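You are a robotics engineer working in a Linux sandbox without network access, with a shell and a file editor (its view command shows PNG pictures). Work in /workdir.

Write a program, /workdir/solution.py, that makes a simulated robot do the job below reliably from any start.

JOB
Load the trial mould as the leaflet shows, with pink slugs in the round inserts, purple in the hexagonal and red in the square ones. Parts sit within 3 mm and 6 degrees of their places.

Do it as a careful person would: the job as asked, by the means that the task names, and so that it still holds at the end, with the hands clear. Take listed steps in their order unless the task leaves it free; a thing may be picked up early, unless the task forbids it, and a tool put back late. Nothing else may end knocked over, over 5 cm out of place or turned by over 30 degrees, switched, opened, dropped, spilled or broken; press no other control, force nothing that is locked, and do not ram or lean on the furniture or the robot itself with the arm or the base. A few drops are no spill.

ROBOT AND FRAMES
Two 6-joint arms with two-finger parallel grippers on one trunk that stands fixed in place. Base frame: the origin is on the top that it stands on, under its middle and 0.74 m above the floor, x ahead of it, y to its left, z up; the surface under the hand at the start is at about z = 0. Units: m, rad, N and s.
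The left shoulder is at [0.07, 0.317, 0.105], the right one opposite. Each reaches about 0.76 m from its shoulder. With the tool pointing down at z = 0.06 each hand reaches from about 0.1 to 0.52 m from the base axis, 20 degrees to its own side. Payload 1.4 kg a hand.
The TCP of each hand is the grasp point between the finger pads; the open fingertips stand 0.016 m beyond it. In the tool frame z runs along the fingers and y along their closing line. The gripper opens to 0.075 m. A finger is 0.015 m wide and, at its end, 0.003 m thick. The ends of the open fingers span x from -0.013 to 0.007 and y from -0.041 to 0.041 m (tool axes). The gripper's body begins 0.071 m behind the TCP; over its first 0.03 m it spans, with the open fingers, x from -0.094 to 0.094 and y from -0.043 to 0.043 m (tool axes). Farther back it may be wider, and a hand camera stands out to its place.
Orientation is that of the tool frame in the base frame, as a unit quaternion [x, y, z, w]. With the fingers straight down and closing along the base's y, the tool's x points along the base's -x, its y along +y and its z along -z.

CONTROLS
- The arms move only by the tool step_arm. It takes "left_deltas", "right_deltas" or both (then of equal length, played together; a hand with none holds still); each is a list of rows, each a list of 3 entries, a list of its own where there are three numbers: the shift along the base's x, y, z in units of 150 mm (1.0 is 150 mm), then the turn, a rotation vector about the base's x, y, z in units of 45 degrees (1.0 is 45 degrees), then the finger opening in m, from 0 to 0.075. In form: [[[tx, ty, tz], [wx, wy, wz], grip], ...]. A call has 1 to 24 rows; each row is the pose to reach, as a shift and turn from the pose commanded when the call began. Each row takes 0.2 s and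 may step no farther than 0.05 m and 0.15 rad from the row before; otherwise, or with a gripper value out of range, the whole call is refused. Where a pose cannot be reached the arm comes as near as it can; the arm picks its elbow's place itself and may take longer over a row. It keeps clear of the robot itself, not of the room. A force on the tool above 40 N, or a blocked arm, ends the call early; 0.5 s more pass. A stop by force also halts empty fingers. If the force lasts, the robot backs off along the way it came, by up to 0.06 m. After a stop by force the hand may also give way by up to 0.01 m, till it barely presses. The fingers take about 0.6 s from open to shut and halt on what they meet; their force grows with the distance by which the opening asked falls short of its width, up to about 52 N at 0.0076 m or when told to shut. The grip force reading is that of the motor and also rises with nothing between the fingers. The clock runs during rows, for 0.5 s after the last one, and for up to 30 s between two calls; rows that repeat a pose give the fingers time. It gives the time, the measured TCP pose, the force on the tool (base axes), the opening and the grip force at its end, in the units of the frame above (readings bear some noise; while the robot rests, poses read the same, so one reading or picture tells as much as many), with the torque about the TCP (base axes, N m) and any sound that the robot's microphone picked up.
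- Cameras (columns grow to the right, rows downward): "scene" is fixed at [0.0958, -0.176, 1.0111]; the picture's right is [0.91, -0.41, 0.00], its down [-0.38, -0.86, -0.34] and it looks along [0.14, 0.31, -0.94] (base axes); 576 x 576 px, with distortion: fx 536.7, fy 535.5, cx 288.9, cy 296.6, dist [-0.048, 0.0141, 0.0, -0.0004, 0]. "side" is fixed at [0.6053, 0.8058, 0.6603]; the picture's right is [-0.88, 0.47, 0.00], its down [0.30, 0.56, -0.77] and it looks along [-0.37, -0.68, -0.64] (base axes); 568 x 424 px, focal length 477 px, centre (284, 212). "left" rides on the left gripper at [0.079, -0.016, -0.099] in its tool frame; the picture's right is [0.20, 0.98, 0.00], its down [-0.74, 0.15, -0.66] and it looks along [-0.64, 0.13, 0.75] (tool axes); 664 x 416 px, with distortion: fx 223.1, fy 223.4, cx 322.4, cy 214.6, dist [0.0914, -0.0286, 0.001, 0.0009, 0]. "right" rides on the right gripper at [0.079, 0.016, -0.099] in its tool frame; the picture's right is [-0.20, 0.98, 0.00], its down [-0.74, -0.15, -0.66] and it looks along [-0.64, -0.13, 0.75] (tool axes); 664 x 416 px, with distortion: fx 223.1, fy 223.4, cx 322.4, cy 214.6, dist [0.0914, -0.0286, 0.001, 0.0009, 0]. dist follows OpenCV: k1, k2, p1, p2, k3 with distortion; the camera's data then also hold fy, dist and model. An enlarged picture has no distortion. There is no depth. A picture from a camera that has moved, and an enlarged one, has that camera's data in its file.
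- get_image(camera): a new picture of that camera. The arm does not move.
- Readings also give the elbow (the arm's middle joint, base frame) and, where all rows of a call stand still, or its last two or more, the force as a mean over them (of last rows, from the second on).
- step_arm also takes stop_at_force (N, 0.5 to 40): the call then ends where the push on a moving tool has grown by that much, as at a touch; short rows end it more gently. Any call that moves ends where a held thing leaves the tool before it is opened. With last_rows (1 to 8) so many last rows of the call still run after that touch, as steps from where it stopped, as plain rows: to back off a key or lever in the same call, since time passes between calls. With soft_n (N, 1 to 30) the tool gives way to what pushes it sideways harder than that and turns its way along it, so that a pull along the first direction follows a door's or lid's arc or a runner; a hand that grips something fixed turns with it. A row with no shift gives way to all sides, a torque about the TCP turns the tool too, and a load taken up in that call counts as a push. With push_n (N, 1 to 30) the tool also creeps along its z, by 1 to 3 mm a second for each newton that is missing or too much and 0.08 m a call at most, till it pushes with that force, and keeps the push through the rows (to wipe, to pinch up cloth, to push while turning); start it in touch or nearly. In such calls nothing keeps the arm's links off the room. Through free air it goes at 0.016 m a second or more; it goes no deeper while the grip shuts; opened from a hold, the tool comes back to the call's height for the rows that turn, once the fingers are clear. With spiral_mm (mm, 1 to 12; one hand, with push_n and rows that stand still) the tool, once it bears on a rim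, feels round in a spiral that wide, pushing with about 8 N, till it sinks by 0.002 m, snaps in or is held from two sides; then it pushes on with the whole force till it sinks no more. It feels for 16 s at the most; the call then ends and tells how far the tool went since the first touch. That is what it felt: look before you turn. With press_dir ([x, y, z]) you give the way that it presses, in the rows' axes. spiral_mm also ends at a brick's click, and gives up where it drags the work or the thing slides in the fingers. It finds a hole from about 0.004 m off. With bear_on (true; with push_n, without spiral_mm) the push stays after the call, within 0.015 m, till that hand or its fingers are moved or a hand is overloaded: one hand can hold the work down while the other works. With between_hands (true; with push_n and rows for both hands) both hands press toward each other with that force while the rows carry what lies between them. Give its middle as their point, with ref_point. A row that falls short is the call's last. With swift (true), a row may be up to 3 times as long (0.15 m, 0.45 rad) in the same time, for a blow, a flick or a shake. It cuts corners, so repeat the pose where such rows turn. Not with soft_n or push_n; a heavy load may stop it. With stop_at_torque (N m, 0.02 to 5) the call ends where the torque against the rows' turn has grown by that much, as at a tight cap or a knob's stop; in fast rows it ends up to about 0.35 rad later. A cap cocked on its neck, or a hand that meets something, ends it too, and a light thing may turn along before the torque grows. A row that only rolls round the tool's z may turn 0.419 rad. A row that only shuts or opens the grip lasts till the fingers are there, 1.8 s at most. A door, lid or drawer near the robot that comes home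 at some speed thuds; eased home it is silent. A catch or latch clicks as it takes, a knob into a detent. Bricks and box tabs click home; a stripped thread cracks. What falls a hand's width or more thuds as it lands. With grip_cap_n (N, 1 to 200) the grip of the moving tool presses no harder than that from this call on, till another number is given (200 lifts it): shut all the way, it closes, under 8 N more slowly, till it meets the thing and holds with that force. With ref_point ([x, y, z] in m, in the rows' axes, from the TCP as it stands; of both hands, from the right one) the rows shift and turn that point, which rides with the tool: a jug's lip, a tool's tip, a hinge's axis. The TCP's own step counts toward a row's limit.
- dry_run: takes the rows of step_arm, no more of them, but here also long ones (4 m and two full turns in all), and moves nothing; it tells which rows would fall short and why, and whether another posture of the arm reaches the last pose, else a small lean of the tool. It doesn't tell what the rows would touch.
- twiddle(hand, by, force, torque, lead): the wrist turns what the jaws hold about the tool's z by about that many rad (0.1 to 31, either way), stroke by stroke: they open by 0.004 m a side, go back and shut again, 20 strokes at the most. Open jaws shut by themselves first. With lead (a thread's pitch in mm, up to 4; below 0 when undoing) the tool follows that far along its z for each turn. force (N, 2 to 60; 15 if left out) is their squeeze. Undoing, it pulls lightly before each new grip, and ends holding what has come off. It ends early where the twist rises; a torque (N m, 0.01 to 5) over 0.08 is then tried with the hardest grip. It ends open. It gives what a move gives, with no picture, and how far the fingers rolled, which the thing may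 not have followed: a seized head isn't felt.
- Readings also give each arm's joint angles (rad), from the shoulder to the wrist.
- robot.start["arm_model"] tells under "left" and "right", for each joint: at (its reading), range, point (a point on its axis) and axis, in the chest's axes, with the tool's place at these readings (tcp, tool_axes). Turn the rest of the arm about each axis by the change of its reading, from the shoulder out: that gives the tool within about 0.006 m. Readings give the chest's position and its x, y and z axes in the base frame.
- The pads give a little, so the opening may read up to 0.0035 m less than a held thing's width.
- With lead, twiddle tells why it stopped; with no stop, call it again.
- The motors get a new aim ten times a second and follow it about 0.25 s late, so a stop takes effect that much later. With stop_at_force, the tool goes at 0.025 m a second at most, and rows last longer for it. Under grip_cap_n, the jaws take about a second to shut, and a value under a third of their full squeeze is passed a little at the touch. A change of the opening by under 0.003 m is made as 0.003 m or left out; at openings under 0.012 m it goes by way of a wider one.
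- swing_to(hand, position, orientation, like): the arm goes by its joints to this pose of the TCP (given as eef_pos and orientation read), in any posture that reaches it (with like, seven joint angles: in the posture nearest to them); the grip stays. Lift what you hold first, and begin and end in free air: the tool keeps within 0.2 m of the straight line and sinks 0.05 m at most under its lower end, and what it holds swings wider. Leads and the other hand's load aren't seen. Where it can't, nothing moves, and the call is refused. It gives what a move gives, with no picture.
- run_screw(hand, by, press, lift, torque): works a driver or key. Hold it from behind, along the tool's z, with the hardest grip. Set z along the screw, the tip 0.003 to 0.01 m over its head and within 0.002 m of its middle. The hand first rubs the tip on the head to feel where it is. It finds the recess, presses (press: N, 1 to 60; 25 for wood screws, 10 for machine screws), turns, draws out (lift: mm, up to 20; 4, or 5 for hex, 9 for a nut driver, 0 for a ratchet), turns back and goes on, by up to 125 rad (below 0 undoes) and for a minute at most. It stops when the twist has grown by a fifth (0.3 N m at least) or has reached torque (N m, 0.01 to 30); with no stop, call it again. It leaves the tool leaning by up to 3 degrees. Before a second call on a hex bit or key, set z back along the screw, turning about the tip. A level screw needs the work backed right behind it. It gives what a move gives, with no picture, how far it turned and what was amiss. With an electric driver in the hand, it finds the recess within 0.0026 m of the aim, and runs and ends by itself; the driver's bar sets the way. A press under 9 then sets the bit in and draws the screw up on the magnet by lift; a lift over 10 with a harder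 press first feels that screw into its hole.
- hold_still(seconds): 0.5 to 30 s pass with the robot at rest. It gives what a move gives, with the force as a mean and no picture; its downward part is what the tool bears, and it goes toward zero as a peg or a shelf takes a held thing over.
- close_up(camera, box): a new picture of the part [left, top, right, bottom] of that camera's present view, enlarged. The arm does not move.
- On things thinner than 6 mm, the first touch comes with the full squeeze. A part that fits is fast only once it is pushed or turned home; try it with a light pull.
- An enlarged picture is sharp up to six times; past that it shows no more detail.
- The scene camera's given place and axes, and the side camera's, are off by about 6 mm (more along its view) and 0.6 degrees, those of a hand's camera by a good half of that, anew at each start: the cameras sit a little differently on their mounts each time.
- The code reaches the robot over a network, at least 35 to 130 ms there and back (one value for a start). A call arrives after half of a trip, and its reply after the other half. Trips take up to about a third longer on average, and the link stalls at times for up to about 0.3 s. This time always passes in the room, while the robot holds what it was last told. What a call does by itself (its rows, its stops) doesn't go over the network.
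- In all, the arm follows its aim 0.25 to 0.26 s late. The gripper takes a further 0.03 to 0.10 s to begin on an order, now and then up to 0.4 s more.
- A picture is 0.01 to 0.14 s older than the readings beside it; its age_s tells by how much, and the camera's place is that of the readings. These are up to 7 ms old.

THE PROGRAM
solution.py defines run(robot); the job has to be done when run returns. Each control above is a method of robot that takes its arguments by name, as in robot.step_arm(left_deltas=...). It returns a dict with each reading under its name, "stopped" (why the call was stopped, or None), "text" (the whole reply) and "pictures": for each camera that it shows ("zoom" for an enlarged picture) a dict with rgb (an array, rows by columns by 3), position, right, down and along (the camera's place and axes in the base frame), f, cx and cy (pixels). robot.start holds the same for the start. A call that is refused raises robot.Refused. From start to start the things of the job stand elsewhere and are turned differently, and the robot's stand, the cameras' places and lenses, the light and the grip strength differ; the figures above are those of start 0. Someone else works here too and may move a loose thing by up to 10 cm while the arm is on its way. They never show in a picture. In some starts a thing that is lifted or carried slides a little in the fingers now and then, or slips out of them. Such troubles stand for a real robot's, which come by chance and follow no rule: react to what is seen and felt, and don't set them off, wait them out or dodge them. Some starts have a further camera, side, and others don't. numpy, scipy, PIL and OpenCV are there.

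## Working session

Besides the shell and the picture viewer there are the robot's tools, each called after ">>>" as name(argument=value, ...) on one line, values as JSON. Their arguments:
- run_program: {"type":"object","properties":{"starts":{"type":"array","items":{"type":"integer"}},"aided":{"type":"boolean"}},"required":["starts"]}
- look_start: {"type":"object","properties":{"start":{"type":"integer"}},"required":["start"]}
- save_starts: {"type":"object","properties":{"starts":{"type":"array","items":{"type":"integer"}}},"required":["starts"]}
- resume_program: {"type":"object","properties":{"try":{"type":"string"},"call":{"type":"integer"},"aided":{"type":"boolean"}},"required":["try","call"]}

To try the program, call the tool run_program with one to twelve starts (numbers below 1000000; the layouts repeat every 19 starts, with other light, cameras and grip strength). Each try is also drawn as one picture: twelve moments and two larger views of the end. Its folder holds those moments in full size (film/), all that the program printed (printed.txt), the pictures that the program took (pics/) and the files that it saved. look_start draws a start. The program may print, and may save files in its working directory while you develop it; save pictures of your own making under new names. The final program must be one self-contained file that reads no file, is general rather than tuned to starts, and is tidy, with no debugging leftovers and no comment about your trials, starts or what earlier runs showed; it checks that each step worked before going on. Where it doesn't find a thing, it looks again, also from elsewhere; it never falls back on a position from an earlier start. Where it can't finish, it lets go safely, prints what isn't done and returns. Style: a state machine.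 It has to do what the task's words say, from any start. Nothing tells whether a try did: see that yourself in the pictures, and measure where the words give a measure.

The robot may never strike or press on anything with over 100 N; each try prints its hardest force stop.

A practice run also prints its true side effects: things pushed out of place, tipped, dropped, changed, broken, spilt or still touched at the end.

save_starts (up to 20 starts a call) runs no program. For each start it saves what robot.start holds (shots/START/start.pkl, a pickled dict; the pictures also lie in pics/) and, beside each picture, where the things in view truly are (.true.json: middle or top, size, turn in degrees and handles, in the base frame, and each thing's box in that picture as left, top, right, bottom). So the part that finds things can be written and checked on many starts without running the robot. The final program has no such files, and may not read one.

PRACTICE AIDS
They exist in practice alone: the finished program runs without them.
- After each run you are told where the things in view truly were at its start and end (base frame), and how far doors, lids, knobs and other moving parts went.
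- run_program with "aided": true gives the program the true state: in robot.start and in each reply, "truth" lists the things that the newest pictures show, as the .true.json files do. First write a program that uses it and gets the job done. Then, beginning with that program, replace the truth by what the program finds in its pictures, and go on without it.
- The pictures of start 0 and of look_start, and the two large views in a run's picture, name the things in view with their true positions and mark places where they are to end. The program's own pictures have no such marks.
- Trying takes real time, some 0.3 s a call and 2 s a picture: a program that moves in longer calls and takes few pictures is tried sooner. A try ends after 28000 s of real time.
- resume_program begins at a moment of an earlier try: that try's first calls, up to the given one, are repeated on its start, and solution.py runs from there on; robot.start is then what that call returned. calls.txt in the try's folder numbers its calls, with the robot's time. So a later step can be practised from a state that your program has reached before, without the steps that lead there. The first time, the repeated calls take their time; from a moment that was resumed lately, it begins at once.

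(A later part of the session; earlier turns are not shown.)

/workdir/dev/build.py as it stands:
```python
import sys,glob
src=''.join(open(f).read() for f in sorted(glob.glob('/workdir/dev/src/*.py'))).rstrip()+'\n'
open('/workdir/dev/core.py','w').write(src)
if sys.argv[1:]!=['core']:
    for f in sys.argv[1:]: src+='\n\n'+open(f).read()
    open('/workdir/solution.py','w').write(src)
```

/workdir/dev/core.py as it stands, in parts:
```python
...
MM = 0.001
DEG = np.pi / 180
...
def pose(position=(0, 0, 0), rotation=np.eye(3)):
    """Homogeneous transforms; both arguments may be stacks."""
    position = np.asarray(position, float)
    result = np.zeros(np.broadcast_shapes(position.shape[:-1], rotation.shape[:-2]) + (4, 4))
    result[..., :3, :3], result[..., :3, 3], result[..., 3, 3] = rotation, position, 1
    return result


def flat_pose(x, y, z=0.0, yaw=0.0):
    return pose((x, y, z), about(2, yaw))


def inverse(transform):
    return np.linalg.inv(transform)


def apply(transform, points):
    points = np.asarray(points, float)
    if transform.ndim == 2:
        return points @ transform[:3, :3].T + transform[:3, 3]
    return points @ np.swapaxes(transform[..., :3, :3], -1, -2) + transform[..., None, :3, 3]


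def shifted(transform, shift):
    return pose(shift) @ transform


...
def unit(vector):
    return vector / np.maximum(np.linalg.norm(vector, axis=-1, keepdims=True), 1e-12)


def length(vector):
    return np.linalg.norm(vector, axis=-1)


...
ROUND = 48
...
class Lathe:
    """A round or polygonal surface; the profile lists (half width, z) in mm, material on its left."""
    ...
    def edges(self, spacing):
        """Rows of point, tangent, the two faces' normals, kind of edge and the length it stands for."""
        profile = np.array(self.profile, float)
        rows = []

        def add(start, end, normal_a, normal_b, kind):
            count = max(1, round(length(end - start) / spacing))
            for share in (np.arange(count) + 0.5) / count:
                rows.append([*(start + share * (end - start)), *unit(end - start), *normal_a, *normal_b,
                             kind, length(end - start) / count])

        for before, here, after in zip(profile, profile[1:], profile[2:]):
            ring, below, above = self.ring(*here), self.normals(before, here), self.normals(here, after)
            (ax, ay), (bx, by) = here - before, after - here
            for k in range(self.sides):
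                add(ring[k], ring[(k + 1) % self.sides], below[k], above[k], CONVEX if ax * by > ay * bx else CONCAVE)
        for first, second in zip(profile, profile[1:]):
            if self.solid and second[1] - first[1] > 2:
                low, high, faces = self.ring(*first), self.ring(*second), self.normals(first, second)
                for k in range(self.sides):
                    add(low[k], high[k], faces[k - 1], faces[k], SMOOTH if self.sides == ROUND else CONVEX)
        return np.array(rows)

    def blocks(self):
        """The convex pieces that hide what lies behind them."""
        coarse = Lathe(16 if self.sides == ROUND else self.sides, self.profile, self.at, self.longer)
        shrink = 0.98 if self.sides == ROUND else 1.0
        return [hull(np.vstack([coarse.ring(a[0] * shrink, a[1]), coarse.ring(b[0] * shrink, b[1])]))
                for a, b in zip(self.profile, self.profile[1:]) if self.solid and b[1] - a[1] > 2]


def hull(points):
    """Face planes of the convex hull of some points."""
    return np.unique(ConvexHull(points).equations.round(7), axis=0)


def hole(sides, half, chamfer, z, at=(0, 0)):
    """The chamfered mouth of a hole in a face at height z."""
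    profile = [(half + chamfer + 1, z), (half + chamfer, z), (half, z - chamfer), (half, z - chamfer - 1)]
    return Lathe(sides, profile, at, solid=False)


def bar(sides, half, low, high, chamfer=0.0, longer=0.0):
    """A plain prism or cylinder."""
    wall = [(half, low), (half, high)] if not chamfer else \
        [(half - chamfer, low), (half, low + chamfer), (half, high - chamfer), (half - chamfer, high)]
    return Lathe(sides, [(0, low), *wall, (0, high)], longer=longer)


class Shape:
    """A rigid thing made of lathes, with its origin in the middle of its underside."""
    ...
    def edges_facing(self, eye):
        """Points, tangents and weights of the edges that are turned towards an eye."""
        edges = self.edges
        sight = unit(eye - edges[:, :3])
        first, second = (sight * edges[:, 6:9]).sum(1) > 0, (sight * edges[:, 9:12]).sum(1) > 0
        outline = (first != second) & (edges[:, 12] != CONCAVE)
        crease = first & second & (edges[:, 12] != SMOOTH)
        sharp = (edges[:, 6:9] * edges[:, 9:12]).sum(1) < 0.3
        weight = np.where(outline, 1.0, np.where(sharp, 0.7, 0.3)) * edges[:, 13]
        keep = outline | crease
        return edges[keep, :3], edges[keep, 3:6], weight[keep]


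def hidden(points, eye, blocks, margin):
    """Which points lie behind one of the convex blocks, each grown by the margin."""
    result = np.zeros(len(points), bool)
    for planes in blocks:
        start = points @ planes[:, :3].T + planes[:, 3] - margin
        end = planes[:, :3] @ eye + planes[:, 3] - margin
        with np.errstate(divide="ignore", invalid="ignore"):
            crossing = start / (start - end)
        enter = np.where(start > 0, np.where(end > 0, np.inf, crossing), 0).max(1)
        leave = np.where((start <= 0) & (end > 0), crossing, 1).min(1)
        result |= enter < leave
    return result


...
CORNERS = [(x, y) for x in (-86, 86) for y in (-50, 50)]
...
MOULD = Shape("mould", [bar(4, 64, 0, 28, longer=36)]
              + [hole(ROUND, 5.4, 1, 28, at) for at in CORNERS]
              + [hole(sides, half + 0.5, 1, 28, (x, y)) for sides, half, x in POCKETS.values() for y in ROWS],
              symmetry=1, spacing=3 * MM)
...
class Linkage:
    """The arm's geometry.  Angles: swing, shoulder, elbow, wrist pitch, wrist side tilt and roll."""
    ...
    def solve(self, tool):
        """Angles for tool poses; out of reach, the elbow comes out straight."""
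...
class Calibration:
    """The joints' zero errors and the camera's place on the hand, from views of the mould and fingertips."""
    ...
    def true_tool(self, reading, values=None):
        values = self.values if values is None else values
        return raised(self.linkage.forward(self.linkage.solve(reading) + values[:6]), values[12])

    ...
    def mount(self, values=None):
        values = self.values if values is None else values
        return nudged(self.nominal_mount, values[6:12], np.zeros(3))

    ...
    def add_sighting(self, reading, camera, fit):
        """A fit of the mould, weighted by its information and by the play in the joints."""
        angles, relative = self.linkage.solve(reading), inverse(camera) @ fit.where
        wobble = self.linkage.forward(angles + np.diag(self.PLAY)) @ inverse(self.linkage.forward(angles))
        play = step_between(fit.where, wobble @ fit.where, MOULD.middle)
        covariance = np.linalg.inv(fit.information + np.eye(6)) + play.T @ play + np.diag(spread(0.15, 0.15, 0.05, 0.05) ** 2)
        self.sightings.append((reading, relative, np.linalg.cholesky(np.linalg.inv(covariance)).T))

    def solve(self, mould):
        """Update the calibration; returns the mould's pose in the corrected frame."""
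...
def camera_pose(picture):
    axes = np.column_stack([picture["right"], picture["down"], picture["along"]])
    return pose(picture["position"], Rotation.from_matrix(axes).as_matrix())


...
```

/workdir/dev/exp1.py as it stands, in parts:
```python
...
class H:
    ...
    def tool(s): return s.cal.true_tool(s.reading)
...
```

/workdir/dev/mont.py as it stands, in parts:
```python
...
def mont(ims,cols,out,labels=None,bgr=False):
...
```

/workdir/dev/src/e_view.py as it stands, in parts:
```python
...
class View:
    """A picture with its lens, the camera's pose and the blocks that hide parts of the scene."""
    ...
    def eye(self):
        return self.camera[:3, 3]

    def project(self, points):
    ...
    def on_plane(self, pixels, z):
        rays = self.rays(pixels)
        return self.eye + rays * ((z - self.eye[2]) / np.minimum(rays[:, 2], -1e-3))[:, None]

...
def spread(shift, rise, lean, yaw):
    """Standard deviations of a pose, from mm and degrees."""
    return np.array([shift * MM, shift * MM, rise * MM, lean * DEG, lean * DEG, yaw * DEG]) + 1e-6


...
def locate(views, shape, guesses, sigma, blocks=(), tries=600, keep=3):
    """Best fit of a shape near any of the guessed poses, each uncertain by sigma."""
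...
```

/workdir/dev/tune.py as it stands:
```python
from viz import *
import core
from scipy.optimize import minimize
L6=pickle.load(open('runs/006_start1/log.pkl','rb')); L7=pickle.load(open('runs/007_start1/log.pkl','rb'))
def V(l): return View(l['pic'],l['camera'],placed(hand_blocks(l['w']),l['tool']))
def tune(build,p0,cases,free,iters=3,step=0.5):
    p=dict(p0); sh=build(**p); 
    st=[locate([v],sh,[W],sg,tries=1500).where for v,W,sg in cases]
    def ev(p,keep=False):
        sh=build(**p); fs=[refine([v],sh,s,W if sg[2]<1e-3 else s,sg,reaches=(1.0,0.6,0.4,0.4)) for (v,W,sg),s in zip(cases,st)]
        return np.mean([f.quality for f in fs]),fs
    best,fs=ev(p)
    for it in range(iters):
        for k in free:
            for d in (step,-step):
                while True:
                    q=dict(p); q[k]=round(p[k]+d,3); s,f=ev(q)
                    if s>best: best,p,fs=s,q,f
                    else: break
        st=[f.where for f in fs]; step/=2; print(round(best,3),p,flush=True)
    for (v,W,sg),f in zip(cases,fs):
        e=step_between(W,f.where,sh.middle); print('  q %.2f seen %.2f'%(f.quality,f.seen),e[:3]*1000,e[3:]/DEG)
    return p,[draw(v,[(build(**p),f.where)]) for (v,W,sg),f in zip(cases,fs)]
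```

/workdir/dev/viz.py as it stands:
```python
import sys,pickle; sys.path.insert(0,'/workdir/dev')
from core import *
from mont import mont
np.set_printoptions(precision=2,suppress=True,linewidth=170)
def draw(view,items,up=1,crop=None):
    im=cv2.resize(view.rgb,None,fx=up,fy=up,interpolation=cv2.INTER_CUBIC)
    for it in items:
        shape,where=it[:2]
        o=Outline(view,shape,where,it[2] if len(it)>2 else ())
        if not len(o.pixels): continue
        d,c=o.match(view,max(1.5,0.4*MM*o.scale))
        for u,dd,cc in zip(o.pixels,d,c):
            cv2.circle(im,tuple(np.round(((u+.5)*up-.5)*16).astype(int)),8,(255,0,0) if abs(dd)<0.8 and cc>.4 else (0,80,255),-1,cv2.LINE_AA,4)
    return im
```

View /workdir/pics/a.png

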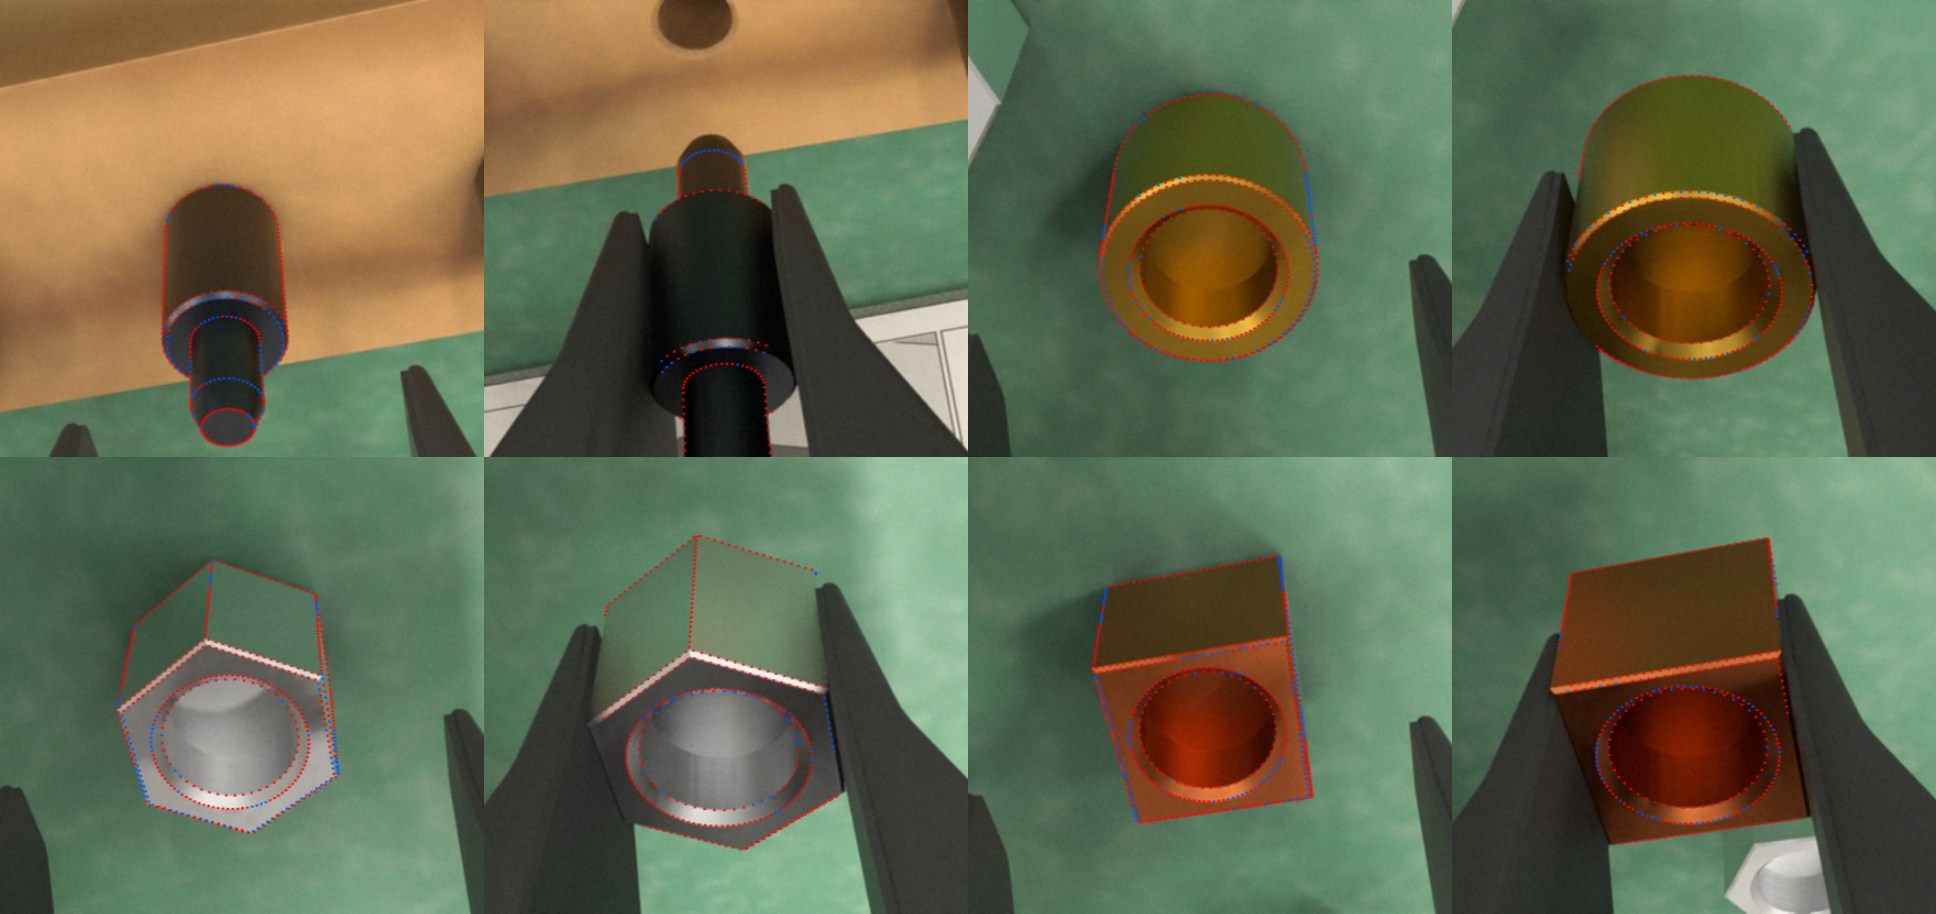

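```bash
cd /workdir; cat > dev/l1.py <<'E'
from tune import *
def pin(h=57.5,a=16,b=42,r=9,rs=5,t0=4,r0=3.5,t1=4,r1=3.5,c=0.8,c0=0.01,rl=5):
    return Shape('pin',[Lathe(ROUND,[(0,0),(r0,0),(rl,t0),(rl,a),(r-c0,a),(r,a+c0),(r,b-c),(r-c,b),(rs,b),(rs,h-t1),(r1,h),(0,h)])],ROUND,1*MM)
p0=dict(h=57,a=15.5,b=41,r=8.8,rs=4.8,rl=4.8,t0=1.5,r0=3.6,t1=4,r1=3.3,c=0.7,c0=0.3)
cases=[(V(L7[i]),L7[i]['where'],spread(3,3,1.5,.01)) for i in (20,21,22,23,23)]
for l in (L7[33],):
    for W in l['pins'][:2]: cases.append((V(l),W,spread(3,3,1,.01)))
for k,c in enumerate(cases):
    if k not in(3,4): c[0].blocks.append(np.array([[0,0,1,-0.026]]))
p,ims=tune(pin,p0,cases,['a','b','rs','rl','t0','r0','t1','r1','c','h','c0'],step=0.4)
out=[ims[0],ims[3]]
def slug(h=22,r=9,c=1,c0=1): return Shape('s',[Lathe(ROUND,[(0,0),(r-c0,0),(r,c0),(r,h-c),(r-c,h),(0,h)])],ROUND,1*MM)
cases=[(V(L7[i]),L7[i]['where'],spread(4,3,1.5,.01)) for i in (14,15,16,17)]
p,ims=tune(slug,dict(h=22,r=9,c=1,c0=1),cases,['c','c0','r'],step=0.4); out+=[ims[0],ims[3]]
def dial(h=12,r=18.5,c=1,rf=16.5,c0=0.3): return Shape('s',[Lathe(ROUND,[(0,20),(r-c0,20),(r,20+c0),(r,20+h-c),(r-c,20+h),(0,20+h)]),hole(ROUND,rf-0.01,0.01,20+h)],ROUND,1*MM)
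W=shifted(L7[26]['where'],[.007,-.0117,.003])
cases=[(V(L7[i]),W,spread(4,3,1.5,.01)) for i in (26,27,28)]+[(V(L7[29]),L7[29]['tool']@inverse(L7[28]['tool'])@W,spread(4,3,1.5,.01)),(V(L7[33]),W,spread(4,3,1.5,.01))]
p,ims=tune(dial,dict(h=12,r=18.5,c=1,rf=16.5,c0=0.3),cases,['h','c','rf','c0'],step=0.4); out+=[ims[0],ims[3]]
print(W[:3,3])
def cup(d):
    return Shape('i',[Lathe(ROUND,[(0,0),(14.8,0),(16,1.2),(16,27.4),(15.4,28),(0,28)]),hole(ROUND,10.2,1.5,28)],ROUND,1*MM)
v=V(L6[14]); f=locate([v],cup(0),[L6[14]['where']],spread(3,3,1,.01)); im=v.rgb.copy()
a=np.linspace(0,6.3,40)
for d,c in ((12,(255,0,0)),(14,(0,255,0)),(16,(0,0,255))):
    for u in v.project(apply(f.where,np.c_[.0102*np.cos(a),.0102*np.sin(a),0*a+.028-d*MM])): cv2.circle(im,tuple(np.round(u).astype(int)),0,c,-1)
out.append(cv2.resize(im[130:340,110:440],None,fx=2,fy=2))
v=V(L6[7]); f=locate([v],MOULD,[L6[7]['where']],spread(2,2,.3,.3)); im=v.rgb.copy()
for d,c in ((12,(255,0,0)),(14,(0,255,0)),(16,(0,0,255))):
    for u in v.project(apply(f.where,np.c_[.0165*np.cos(a)-.05,.0165*np.sin(a)-.028,0*a+.028-d*MM])): cv2.circle(im,tuple(np.round(u).astype(int)),1,c,-1)
out.append(im)
mont([cv2.resize(i[:416,120:560],None,fx=1.1,fy=1.1) for i in out],4,'pics/a.png')
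E
time python3 dev/l1.py
```

```text
0.837 {'h': 57, 'a': 16.3, 'b': 41, 'r': 8.8, 'rs': 4.8, 'rl': 4.4, 't0': 1.5, 'r0': 3.6, 't1': 3.6, 'r1': 3.7, 'c': 0.7, 'c0': 0.3}
0.86 {'h': 57, 'a': 16.3, 'b': 41, 'r': 8.8, 'rs': 4.8, 'rl': 4.6, 't0': 2.1, 'r0': 3.6, 't1': 3.8, 'r1': 3.5, 'c': 0.7, 'c0': 0.3}
0.861 {'h': 57, 'a': 16.3, 'b': 41, 'r': 8.8, 'rs': 4.8, 'rl': 4.6, 't0': 2.1, 'r0': 3.5, 't1': 3.9, 'r1': 3.5, 'c': 0.7, 'c0': 0.3}
  q 0.83 seen 0.70 [2.81 2.21 1.64] [0.23 0.19 0.  ]
  q 0.84 seen 0.55 [2.6  2.35 1.07] [-0.29  0.35  0.  ]
  q 0.87 seen 0.26 [0.94 1.92 2.33] [ 0.16 -0.06 -0.  ]
  q 0.90 seen 0.37 [1.59 2.12 1.85] [ 0.61 -0.55 -0.  ]
  q 0.90 seen 0.37 [1.59 2.12 1.85] [ 0.61 -0.55 -0.  ]
  q 0.85 seen 0.56 [-0.03  3.53 -0.29] [-0.18  0.4   0.  ]
  q 0.83 seen 0.68 [1.49 3.21 0.61] [-0.06  0.48  0.  ]
0.839 {'h': 22, 'r': 9, 'c': 1, 'c0': 1}
0.873 {'h': 22, 'r': 9, 'c': 1.2, 'c0': 1}
0.875 {'h': 22, 'r': 9.1, 'c': 1.2, 'c0': 0.8}
  q 0.86 seen 0.80 [ 0.24 -4.4   0.94] [-0.33 -0.48 -0.  ]
  q 0.89 seen 0.81 [ 0.96 -4.28  1.79] [-0.38 -0.49 -0.  ]
  q 0.86 seen 0.38 [ 0.22 -0.12  1.63] [ 2.   -0.64 -0.01]
  q 0.89 seen 0.38 [ 0.55 -0.05  1.35] [ 1.95 -0.82 -0.01]
0.724 {'h': 12.8, 'r': 18.5, 'c': 1, 'rf': 16.5, 'c0': 0.3}
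0.73 {'h': 12.8, 'r': 18.5, 'c': 1.2, 'rf': 16.5, 'c0': 0.3}
0.741 {'h': 13.0, 'r': 18.5, 'c': 1.1, 'rf': 16.5, 'c0': 0.4}
  q 0.73 seen 0.91 [-2.33 -8.09  5.72] [-0.59  0.78 -0.  ]
  q 0.79 seen 0.87 [ 0.25 -8.22  4.9 ] [-0.71  0.34  0.  ]
  q 0.79 seen 0.82 [-1.43 -8.04  4.79] [-0.65  0.86 -0.  ]
  q 0.77 seen 0.82 [-1.47 -7.95  4.84] [-0.4   0.95 -0.  ]
  q 0.62 seen 0.90 [-4.91 -8.4   6.17] [-0.93  0.93 -0.  ]
[ 0.41 -0.3   0.01]
real	0m14.098s
user	0m15.958s
sys	0m0.164s
```

View /workdir/pics/a.png

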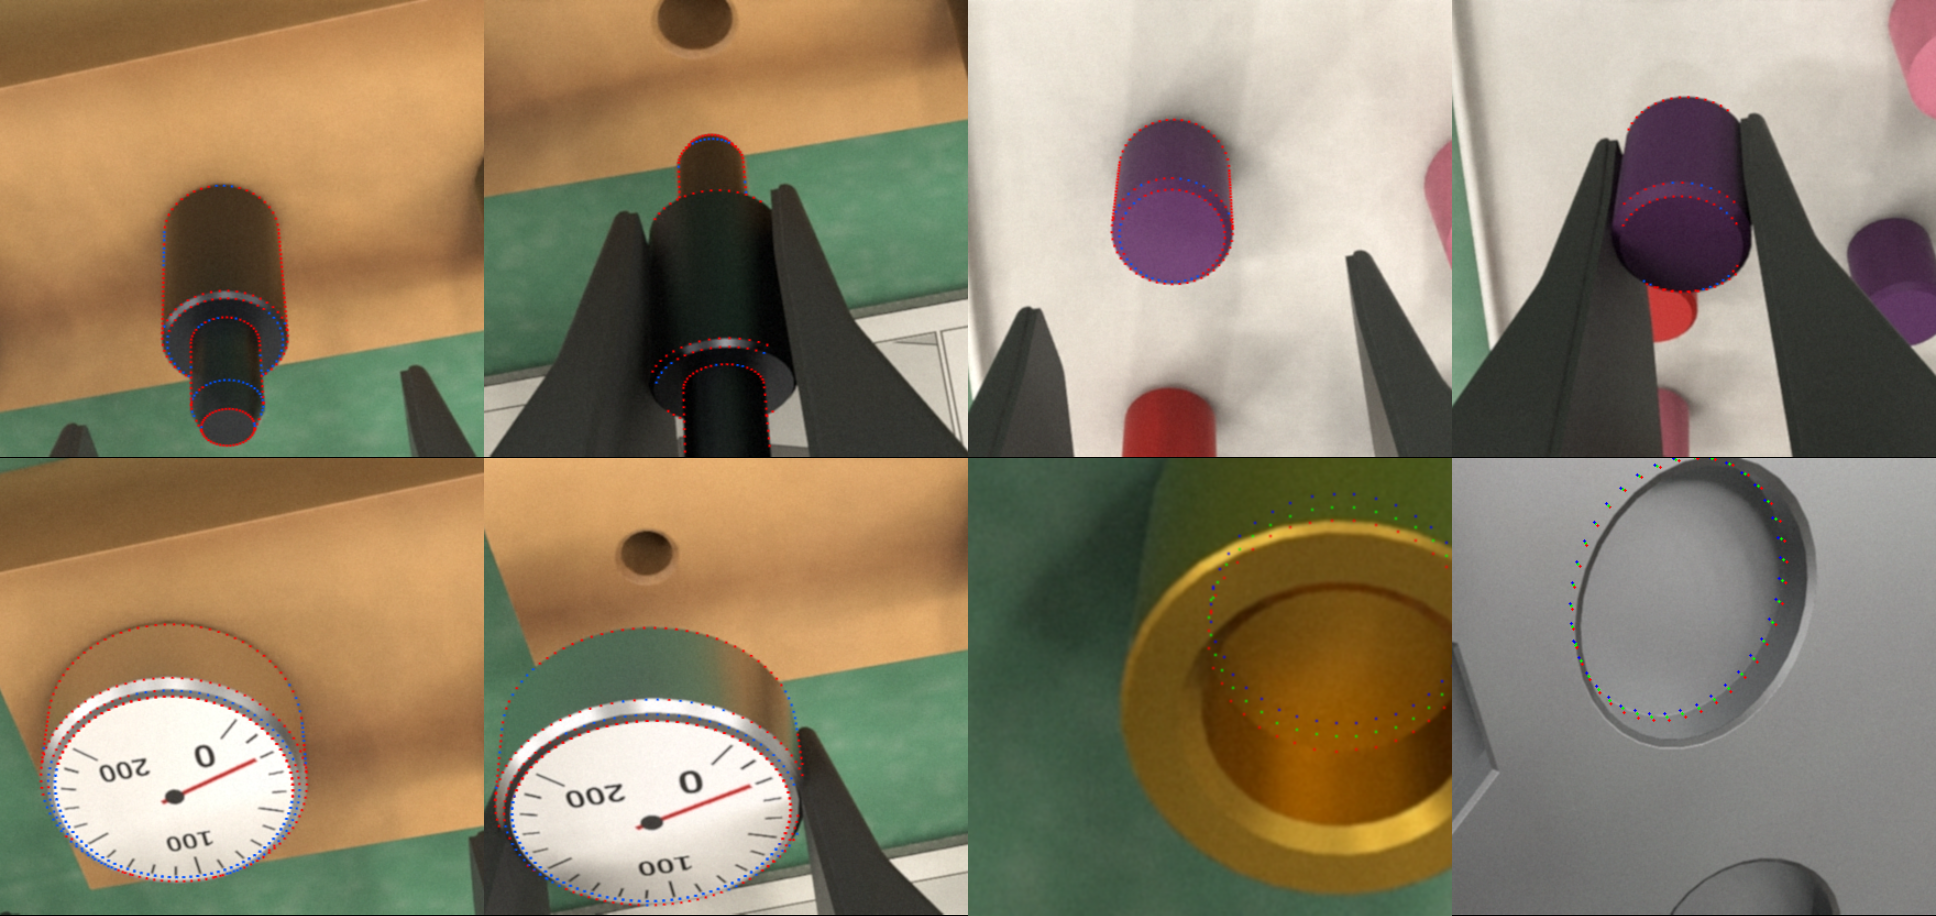

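```bash
cd /workdir; cat > dev/l1.py <<'E'
from tune import *
def dial(h=12,r=19,c=1,rf=17,c0=0.3,e=0.3,s=18,rs=2.8,t=1.5):
    return Shape('s',[Lathe(ROUND,[(0,20-s),(rs-1,20-s),(rs,20-s+t),(rs,20),(r-c0,20),(r,20+c0),(r,20+h-c),(r-c,20+h),(0,20+h)]),hole(ROUND,rf-0.01,0.01,20+h+e)],ROUND,1*MM)
W=shifted(L7[26]['where'],[.007,-.0117,.005])
cases=[(V(L7[i]),W,spread(4,3,1.5,.01)) for i in (26,27,28)]+[(V(L7[29]),L7[29]['tool']@inverse(L7[28]['tool'])@W,spread(4,3,1.5,.01))]
for c in cases[:3]: c[0].blocks.append(np.array([[0,0,1,-0.026]]))
p,ims=tune(dial,dict(h=13,r=19,c=1.2,rf=17,c0=0.4,e=0.3),cases,['h','c','rf','c0','e'],step=0.4); out=[ims[3]]
E=L7[20]['where']@inverse(flat_pose(0,0,0,0))
for i in (30,31):
    l=L7[i]; v=View(l['pic'],l['camera']); W=l['where']
    # face centre by white blob
    m=(v.rgb.min(2)>200).astype(np.uint8); n,lab,st,ce=cv2.connectedComponentsWithStats(cv2.morphologyEx(m,cv2.MORPH_CLOSE,np.ones((5,5))))
    if i==30:
        k=min(range(1,n),key=lambda k:np.hypot(*(ce[k]-[275,303]))+1e3*(st[k,4]<500)); c=v.on_plane(ce[k],0.083)[0]
        W=flat_pose(c[0],c[1],0.05); f=locate([v],dial(**p),[W],spread(3,3,1,.01))
        im=draw(v,[(dial(**p),f.where)]); 
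        for s in (14,16,18,20,22):
            u=v.project(apply(f.where,[0,0,(20-s)*MM])); cv2.circle(im,tuple(np.round(u).astype(int)),0,(255,255,0),-1)
        out.append(cv2.resize(im[250:420,180:400],None,fx=2.45,fy=2.45,interpolation=cv2.INTER_CUBIC))
def lid(t=6,hh=24,hl=32,hw=11,rh=5.6,ch=0.6,rd=3.3,cd=1.5):
    return Shape("lid", [bar(4, 64, 0, t, longer=36), bar(4, hw, t, t+hh, longer=hl-hw), hole(ROUND, rd, cd, t+hh)]+ [hole(ROUND, rh, ch, t, at) for at in CORNERS], symmetry=2, spacing=2 * MM)
L4=pickle.load(open('runs/004_start1/log.pkl','rb')); print(L4[17].keys())
vs=[V(L7[34])]+[View(L4[i]['pic'],camera_pose(L4[i]['pic'])) for i in (17,18)]
out+=[v.rgb for v in vs]
mont(out,3,'pics/a.png')
E
time python3 dev/l1.py
```

```text
0.83 {'h': 13.4, 'r': 19, 'c': 1.2, 'rf': 17, 'c0': 0.4, 'e': 0.3}
0.83 {'h': 13.4, 'r': 19, 'c': 1.2, 'rf': 17, 'c0': 0.4, 'e': 0.3}
0.868 {'h': 13.3, 'r': 19, 'c': 1.1, 'rf': 17.1, 'c0': 0.3, 'e': 0.5}
  q 0.81 seen 0.91 [-1.45 -5.12  0.06] [-0.    0.31 -0.  ]
  q 0.90 seen 0.88 [ 0.78 -5.34  0.14] [-0.06  0.17 -0.  ]
  q 0.90 seen 0.78 [-0.92 -5.14  0.01] [-0.01  0.71 -0.  ]
  q 0.87 seen 0.78 [-0.92 -5.    0.01] [ 0.24  0.71 -0.  ]
dict_keys(['tag', 'cam', 'pic', 'reading', 'truth'])
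real	0m4.466s
user	0m5.144s
sys	0m0.188s
```

View /workdir/pics/a.png

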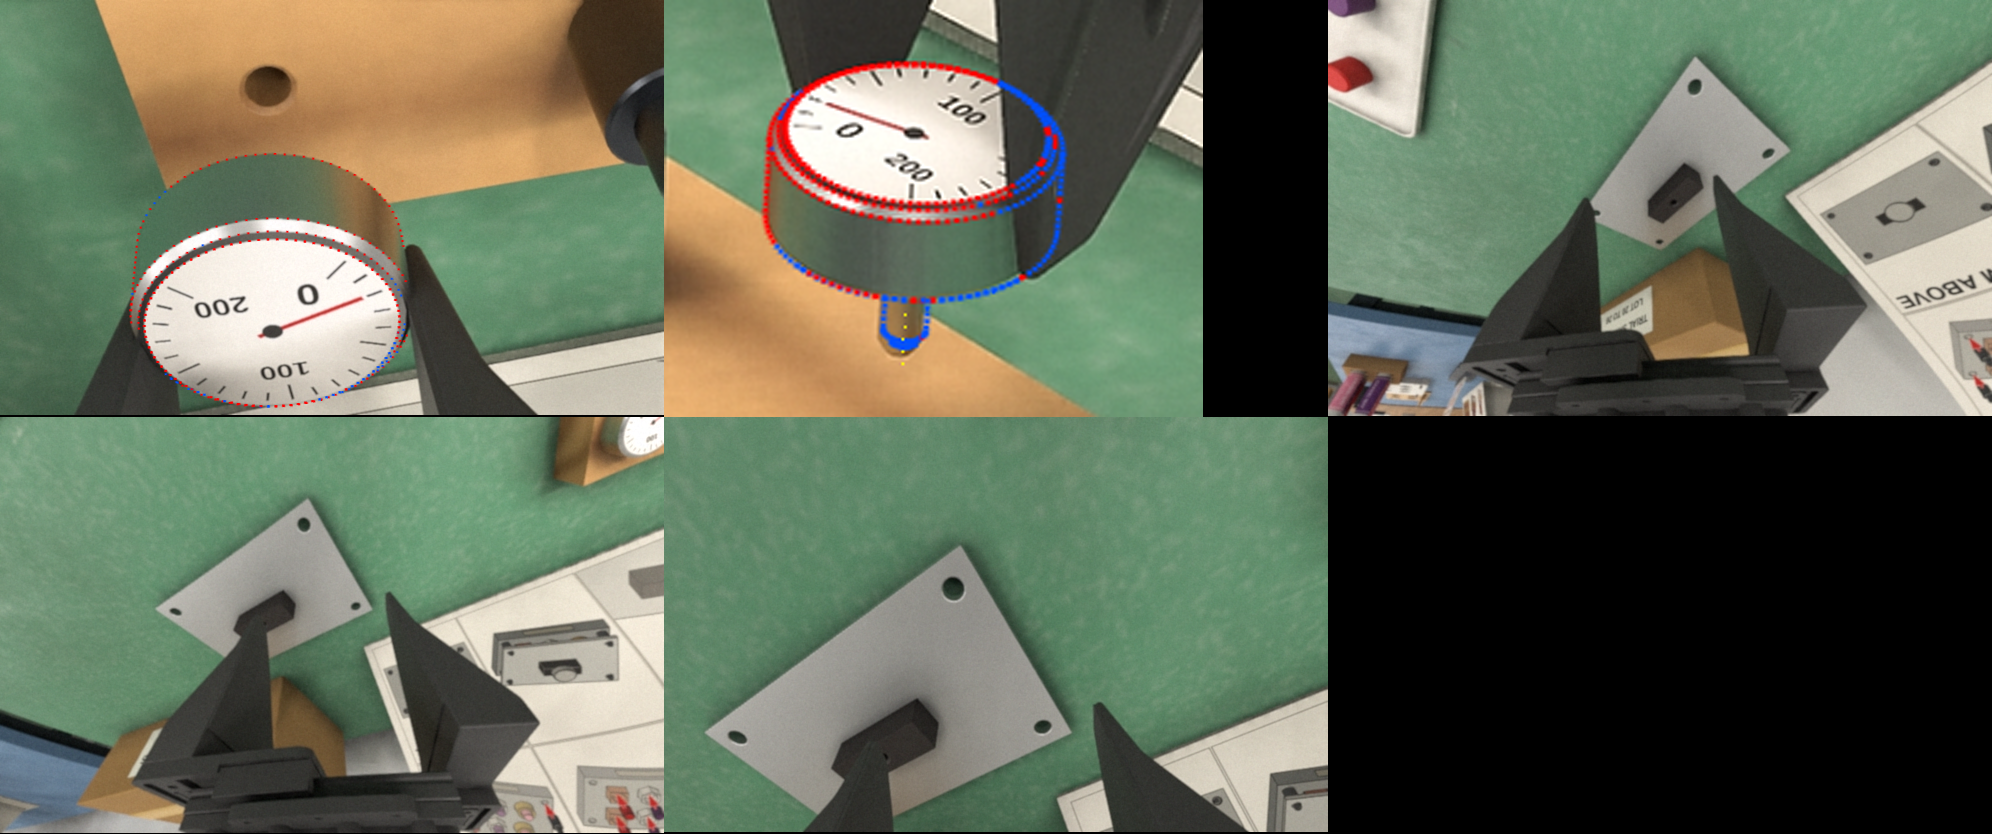

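```bash
cd /workdir; cat > dev/src/c_shapes.py <<'E'
# ---------------------------------------------------------------------------- edge models

ROUND = 48
CONVEX, CONCAVE, SMOOTH = range(3)


def hull(points):
    """Face planes of the convex hull of some points."""
    return np.unique(ConvexHull(points).equations.round(7), axis=0)


class Loft:
    """A surface through a series of anticlockwise rings of points; a solid one runs from bottom to top."""

    def __init__(self, rings, solid=True):
        self.rings, self.solid = np.array(rings, float), solid
        self.smooth = self.rings.shape[1] == ROUND
        following = np.roll(self.rings, -1, 1)
        self.normals = unit(np.cross(following[1:] - self.rings[:-1], self.rings[1:] - following[:-1]))
        self.walls = [k for k in range(len(self.rings) - 1)
                      if solid and self.rings[k + 1, 0, 2] - self.rings[k, 0, 2] > 2 * MM]

    def edges(self, spacing):
        """Rows of point, tangent, the two faces' normals, kind of edge and the length it stands for."""
        rings, normals, rows = self.rings, self.normals, []

        def add(start, end, first, second, kind):
            count = max(1, round(length(end - start) / spacing))
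            for share in (np.arange(count) + 0.5) / count:
                rows.append([*(start + share * (end - start)), *unit(end - start), *first, *second,
                             kind, length(end - start) / count])

        for j in range(rings.shape[1]):
            for k in range(1, len(rings) - 1):
                start, end, below, above = rings[k, j - 1], rings[k, j], normals[k - 1, j - 1], normals[k, j - 1]
                bend = np.cross(below, above) @ unit(end - start)
                add(start, end, below, above, SMOOTH if abs(bend) < 0.45 else CONVEX if bend < 0 else CONCAVE)
            for k in self.walls:
                add(rings[k, j], rings[k + 1, j], normals[k, j - 1], normals[k, j], SMOOTH if self.smooth else CONVEX)
        return np.array(rows)

    def blocks(self):
        """The convex pieces that hide what lies behind them."""
        return [hull(self.rings[k:k + 2, ::3 if self.smooth else 1].reshape(-1, 3)) for k in self.walls]


def lathe(sides, profile, at=(0, 0), longer=0.0, solid=True):
    """A round or polygonal loft; the profile lists (half width, z) in mm."""
    angles = (np.arange(sides) + 0.5) * 2 * np.pi / sides
    x, y = np.array([np.cos(angles), np.sin(angles)]) / (1 if sides == ROUND else np.cos(np.pi / sides))
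    return Loft([np.column_stack([half * x + longer * np.sign(x) + at[0], half * y + at[1], np.full(sides, z)]) * MM
                 for half, z in profile], solid)


def bar(sides, half, low, high, chamfers=(0, 0), longer=0.0):
    """A prism or cylinder, with chamfers at its lower and upper rim."""
    lower, upper = chamfers
    profile = [(0, low), (half - lower, low), (half, low + lower), (half, high - upper), (half - upper, high), (0, high)]
    return lathe(sides, list(dict.fromkeys(profile)), longer=longer)


def hole(sides, half, chamfer, z, at=(0, 0)):
    """The chamfered mouth of a hole in a face at height z."""
    profile = [(half + chamfer + 1, z), (half + chamfer, z), (half, z - chamfer), (half, z - chamfer - 1)]
    return lathe(sides, profile, at, solid=False)


class Shape:
    """A rigid thing made of lofts.  It looks the same after a turn of 1 / symmetry about its z axis."""

    def __init__(self, lofts, symmetry=1, spacing=2 * MM):
        self.lofts, self.symmetry = lofts, symmetry
        self.edges = np.vstack([loft.edges(spacing) for loft in lofts])
        self.blocks = [block for loft in lofts for block in loft.blocks()]
        self.pieces = [loft.rings[k:k + 2].reshape(-1, 3) for loft in lofts for k in loft.walls]
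        self.points = np.vstack([loft.rings.reshape(-1, 3) for loft in lofts if loft.solid])
        self.height, self.radius = self.points[:, 2].max(), length(self.points[:, :2]).max()
        self.middle = np.array([0, 0, self.height / 2])

    def edges_facing(self, eye):
        """Points, tangents and weights of the edges that are turned towards an eye."""
        edges = self.edges
        sight = unit(eye - edges[:, :3])
        first, second = (sight * edges[:, 6:9]).sum(1) > 0, (sight * edges[:, 9:12]).sum(1) > 0
        outline = (first != second) & (edges[:, 12] != CONCAVE)
        crease = first & second & (edges[:, 12] != SMOOTH)
        sharp = (edges[:, 6:9] * edges[:, 9:12]).sum(1) < 0.3
        weight = np.where(outline, 1.0, np.where(sharp, 0.7, 0.3)) * edges[:, 13]
        keep = outline | crease
        return edges[keep, :3], edges[keep, 3:6], weight[keep]


def hidden(points, eye, blocks, margin):
    """Which points lie behind one of the convex blocks, each grown by the margin."""
    result = np.zeros(len(points), bool)
    for planes in blocks:
        start = points @ planes[:, :3].T + planes[:, 3] - margin
        end = planes[:, :3] @ eye + planes[:, 3] - margin
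        with np.errstate(divide="ignore", invalid="ignore"):
            crossing = start / (start - end)
        enter = np.where(start > 0, np.where(end > 0, np.inf, crossing), 0).max(1)
        leave = np.where((start <= 0) & (end > 0), crossing, 1).min(1)
        result |= enter < leave
    return result


def placed(blocks, transform):
    return [planes @ inverse(transform) for planes in blocks]


E
cat > dev/src/d_parts.py <<'E'
CORNERS = [(x, y) for x in (-86, 86) for y in (-50, 50)]
POCKETS = {"round": (ROUND, 16.0, -50), "hexagonal": (6, 15.0, 0), "square": (4, 14.0, 50)}
ROWS = (-28, 28)

MOULD = Shape([bar(4, 64, 0, 28, longer=36)]
              + [hole(ROUND, 5.4, 1, 28, at) for at in CORNERS]
              + [hole(sides, half + 0.5, 1, 28, (x, y)) for sides, half, x in POCKETS.values() for y in ROWS],
              symmetry=1, spacing=3 * MM)
FINGER_PROFILE = [(16, 6, -5, 3), (-5, 8, -25, 7), (-58, 9, -95, 29)]
PALM = hull(np.array([(x, y, z) for x in (12, -95) for y in (-70, 70) for z in (-56, -130)]) * MM)


def finger(side, opening, profile=FINGER_PROFILE):
    rings = [[(x, side * (y + opening / MM / 2), z) for x, y in ((front, 0), (front, thick), (back, thick), (back, 0))][::side]
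             for z, front, back, thick in profile[::-1]]
    return Loft(np.array([*rings, np.tile(np.mean(rings[-1], 0), (4, 1))]) * MM)


def hand_blocks(opening):
    """The fingers and the palm, in the tool frame."""
    return finger(1, opening).blocks() + finger(-1, opening).blocks() + [PALM]


E
python3 dev/build.py core; cat > dev/l1.py <<'E'
from tune import *
print(np.bincount(MOULD.edges[:,12].astype(int)), np.bincount(Shape([bar(ROUND,9,0,22,(1,1))]).edges[:,12].astype(int)))
out=[]; data=[]
for st in (0,7,14):
    L=pickle.load(open(f'runs/005_start{st}/log.pkl','rb')); S=pickle.load(open(f'shots/{st}/start.pkl','rb')); sd=L[0]['cam']
    t=[t for t in L[3]['truth'] if t['name']=='mould base'][0]
    Tm=flat_pose(*t['centre'][:2],0,np.radians(t['yaw']))
    lk=Linkage(S['arm_model'][sd],S['chest position'])
    rd=lambda r:pose(r[sd+'_eef_pos'],Rotation.from_quat(r[sd+'_orientation']).as_matrix())
    cal=Calibration(lk,inverse(rd(S))@camera_pose(S['pictures'][sd]))
    for l in L[2:19]:
        reading=camera_pose(l['pic'])@inverse(cal.nominal_mount); tool=cal.true_tool(reading)
        v=View(l['pic'],tool@cal.mount(),placed(hand_blocks(0.075),tool))
        first=len(cal.sightings)<3
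        f=locate([v],MOULD,[Tm@flat_pose(0,0,0,a*DEG) for a in ((-6,0,6) if first else (0,))],spread(15,6,4,3) if first else spread(3,2,1,1),tries=2000 if first else 600)
        if f.quality>.45: cal.add_sighting(reading,v.camera,f); Tm=cal.solve(Tm)
    print(f.quality,cal.values[:6]/DEG,cal.values[6:9]*1000,cal.values[9:12]/DEG,cal.values[12]*1000)
    for l in [L[3],L[8]]+[l for l in L if l['tag'][:2]=='fz']:
        data.append((st,l['tag'],l['pic'],cal.mount(),cal.nominal_mount,l['reading'][sd+'_grip_width']))
pickle.dump(data,open('dev/fing.pkl','wb')); print([(d[0],d[1],d[5]) for d in data])
for d in [data[i] for i in (0,2,4,7,9,11)]:
    v=View(d[2],d[3]); out.append(draw(v,[(Shape([finger(1,d[5]),finger(-1,d[5])]),np.eye(4))]))
mont(out,3,'pics/a.png')
E
time python3 dev/l1.py
```

```text
[1356] [192   0 480]
0.7772160606792256 [ 0.    0.09 -0.15 -4.48  0.44 -0.57] [-0.44 -0.53 -2.17] [0.11 0.19 0.19] 1.4219169117517352
0.760501422584265 [-0.   -0.28  0.31 -2.    0.56  1.12] [-0.97  0.59 -2.97] [ 0.31 -0.05 -0.03] 1.1479688039836295
0.7739065357752458 [-0.   -0.04 -0.23  1.07  0.17 -7.4 ] [0.09 4.53 1.75] [ 0.67 -0.06 -0.  ] -0.45638152163206724
[(0, 'm', 0.075), (0, 'm', 0.075), (0, 'fz0.075', 0.075), (0, 'fz0.05', 0.0499), (0, 'fz0.03', 0.0299), (0, 'fz0.018', 0.018), (0, 'fz0.004', 0.004), (7, 'm', 0.0751), (7, 'm', 0.0751), (7, 'fz0.075', 0.0751), (7, 'fz0.05', 0.05), (7, 'fz0.03', 0.03), (7, 'fz0.018', 0.0181), (7, 'fz0.004', 0.0041), (14, 'm', 0.075), (14, 'm', 0.075), (14, 'fz0.075', 0.075), (14, 'fz0.05', 0.05), (14, 'fz0.03', 0.03), (14, 'fz0.018', 0.0181), (14, 'fz0.004', 0.004)]
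real	0m9.446s
user	0m17.084s
sys	0m0.550s
```

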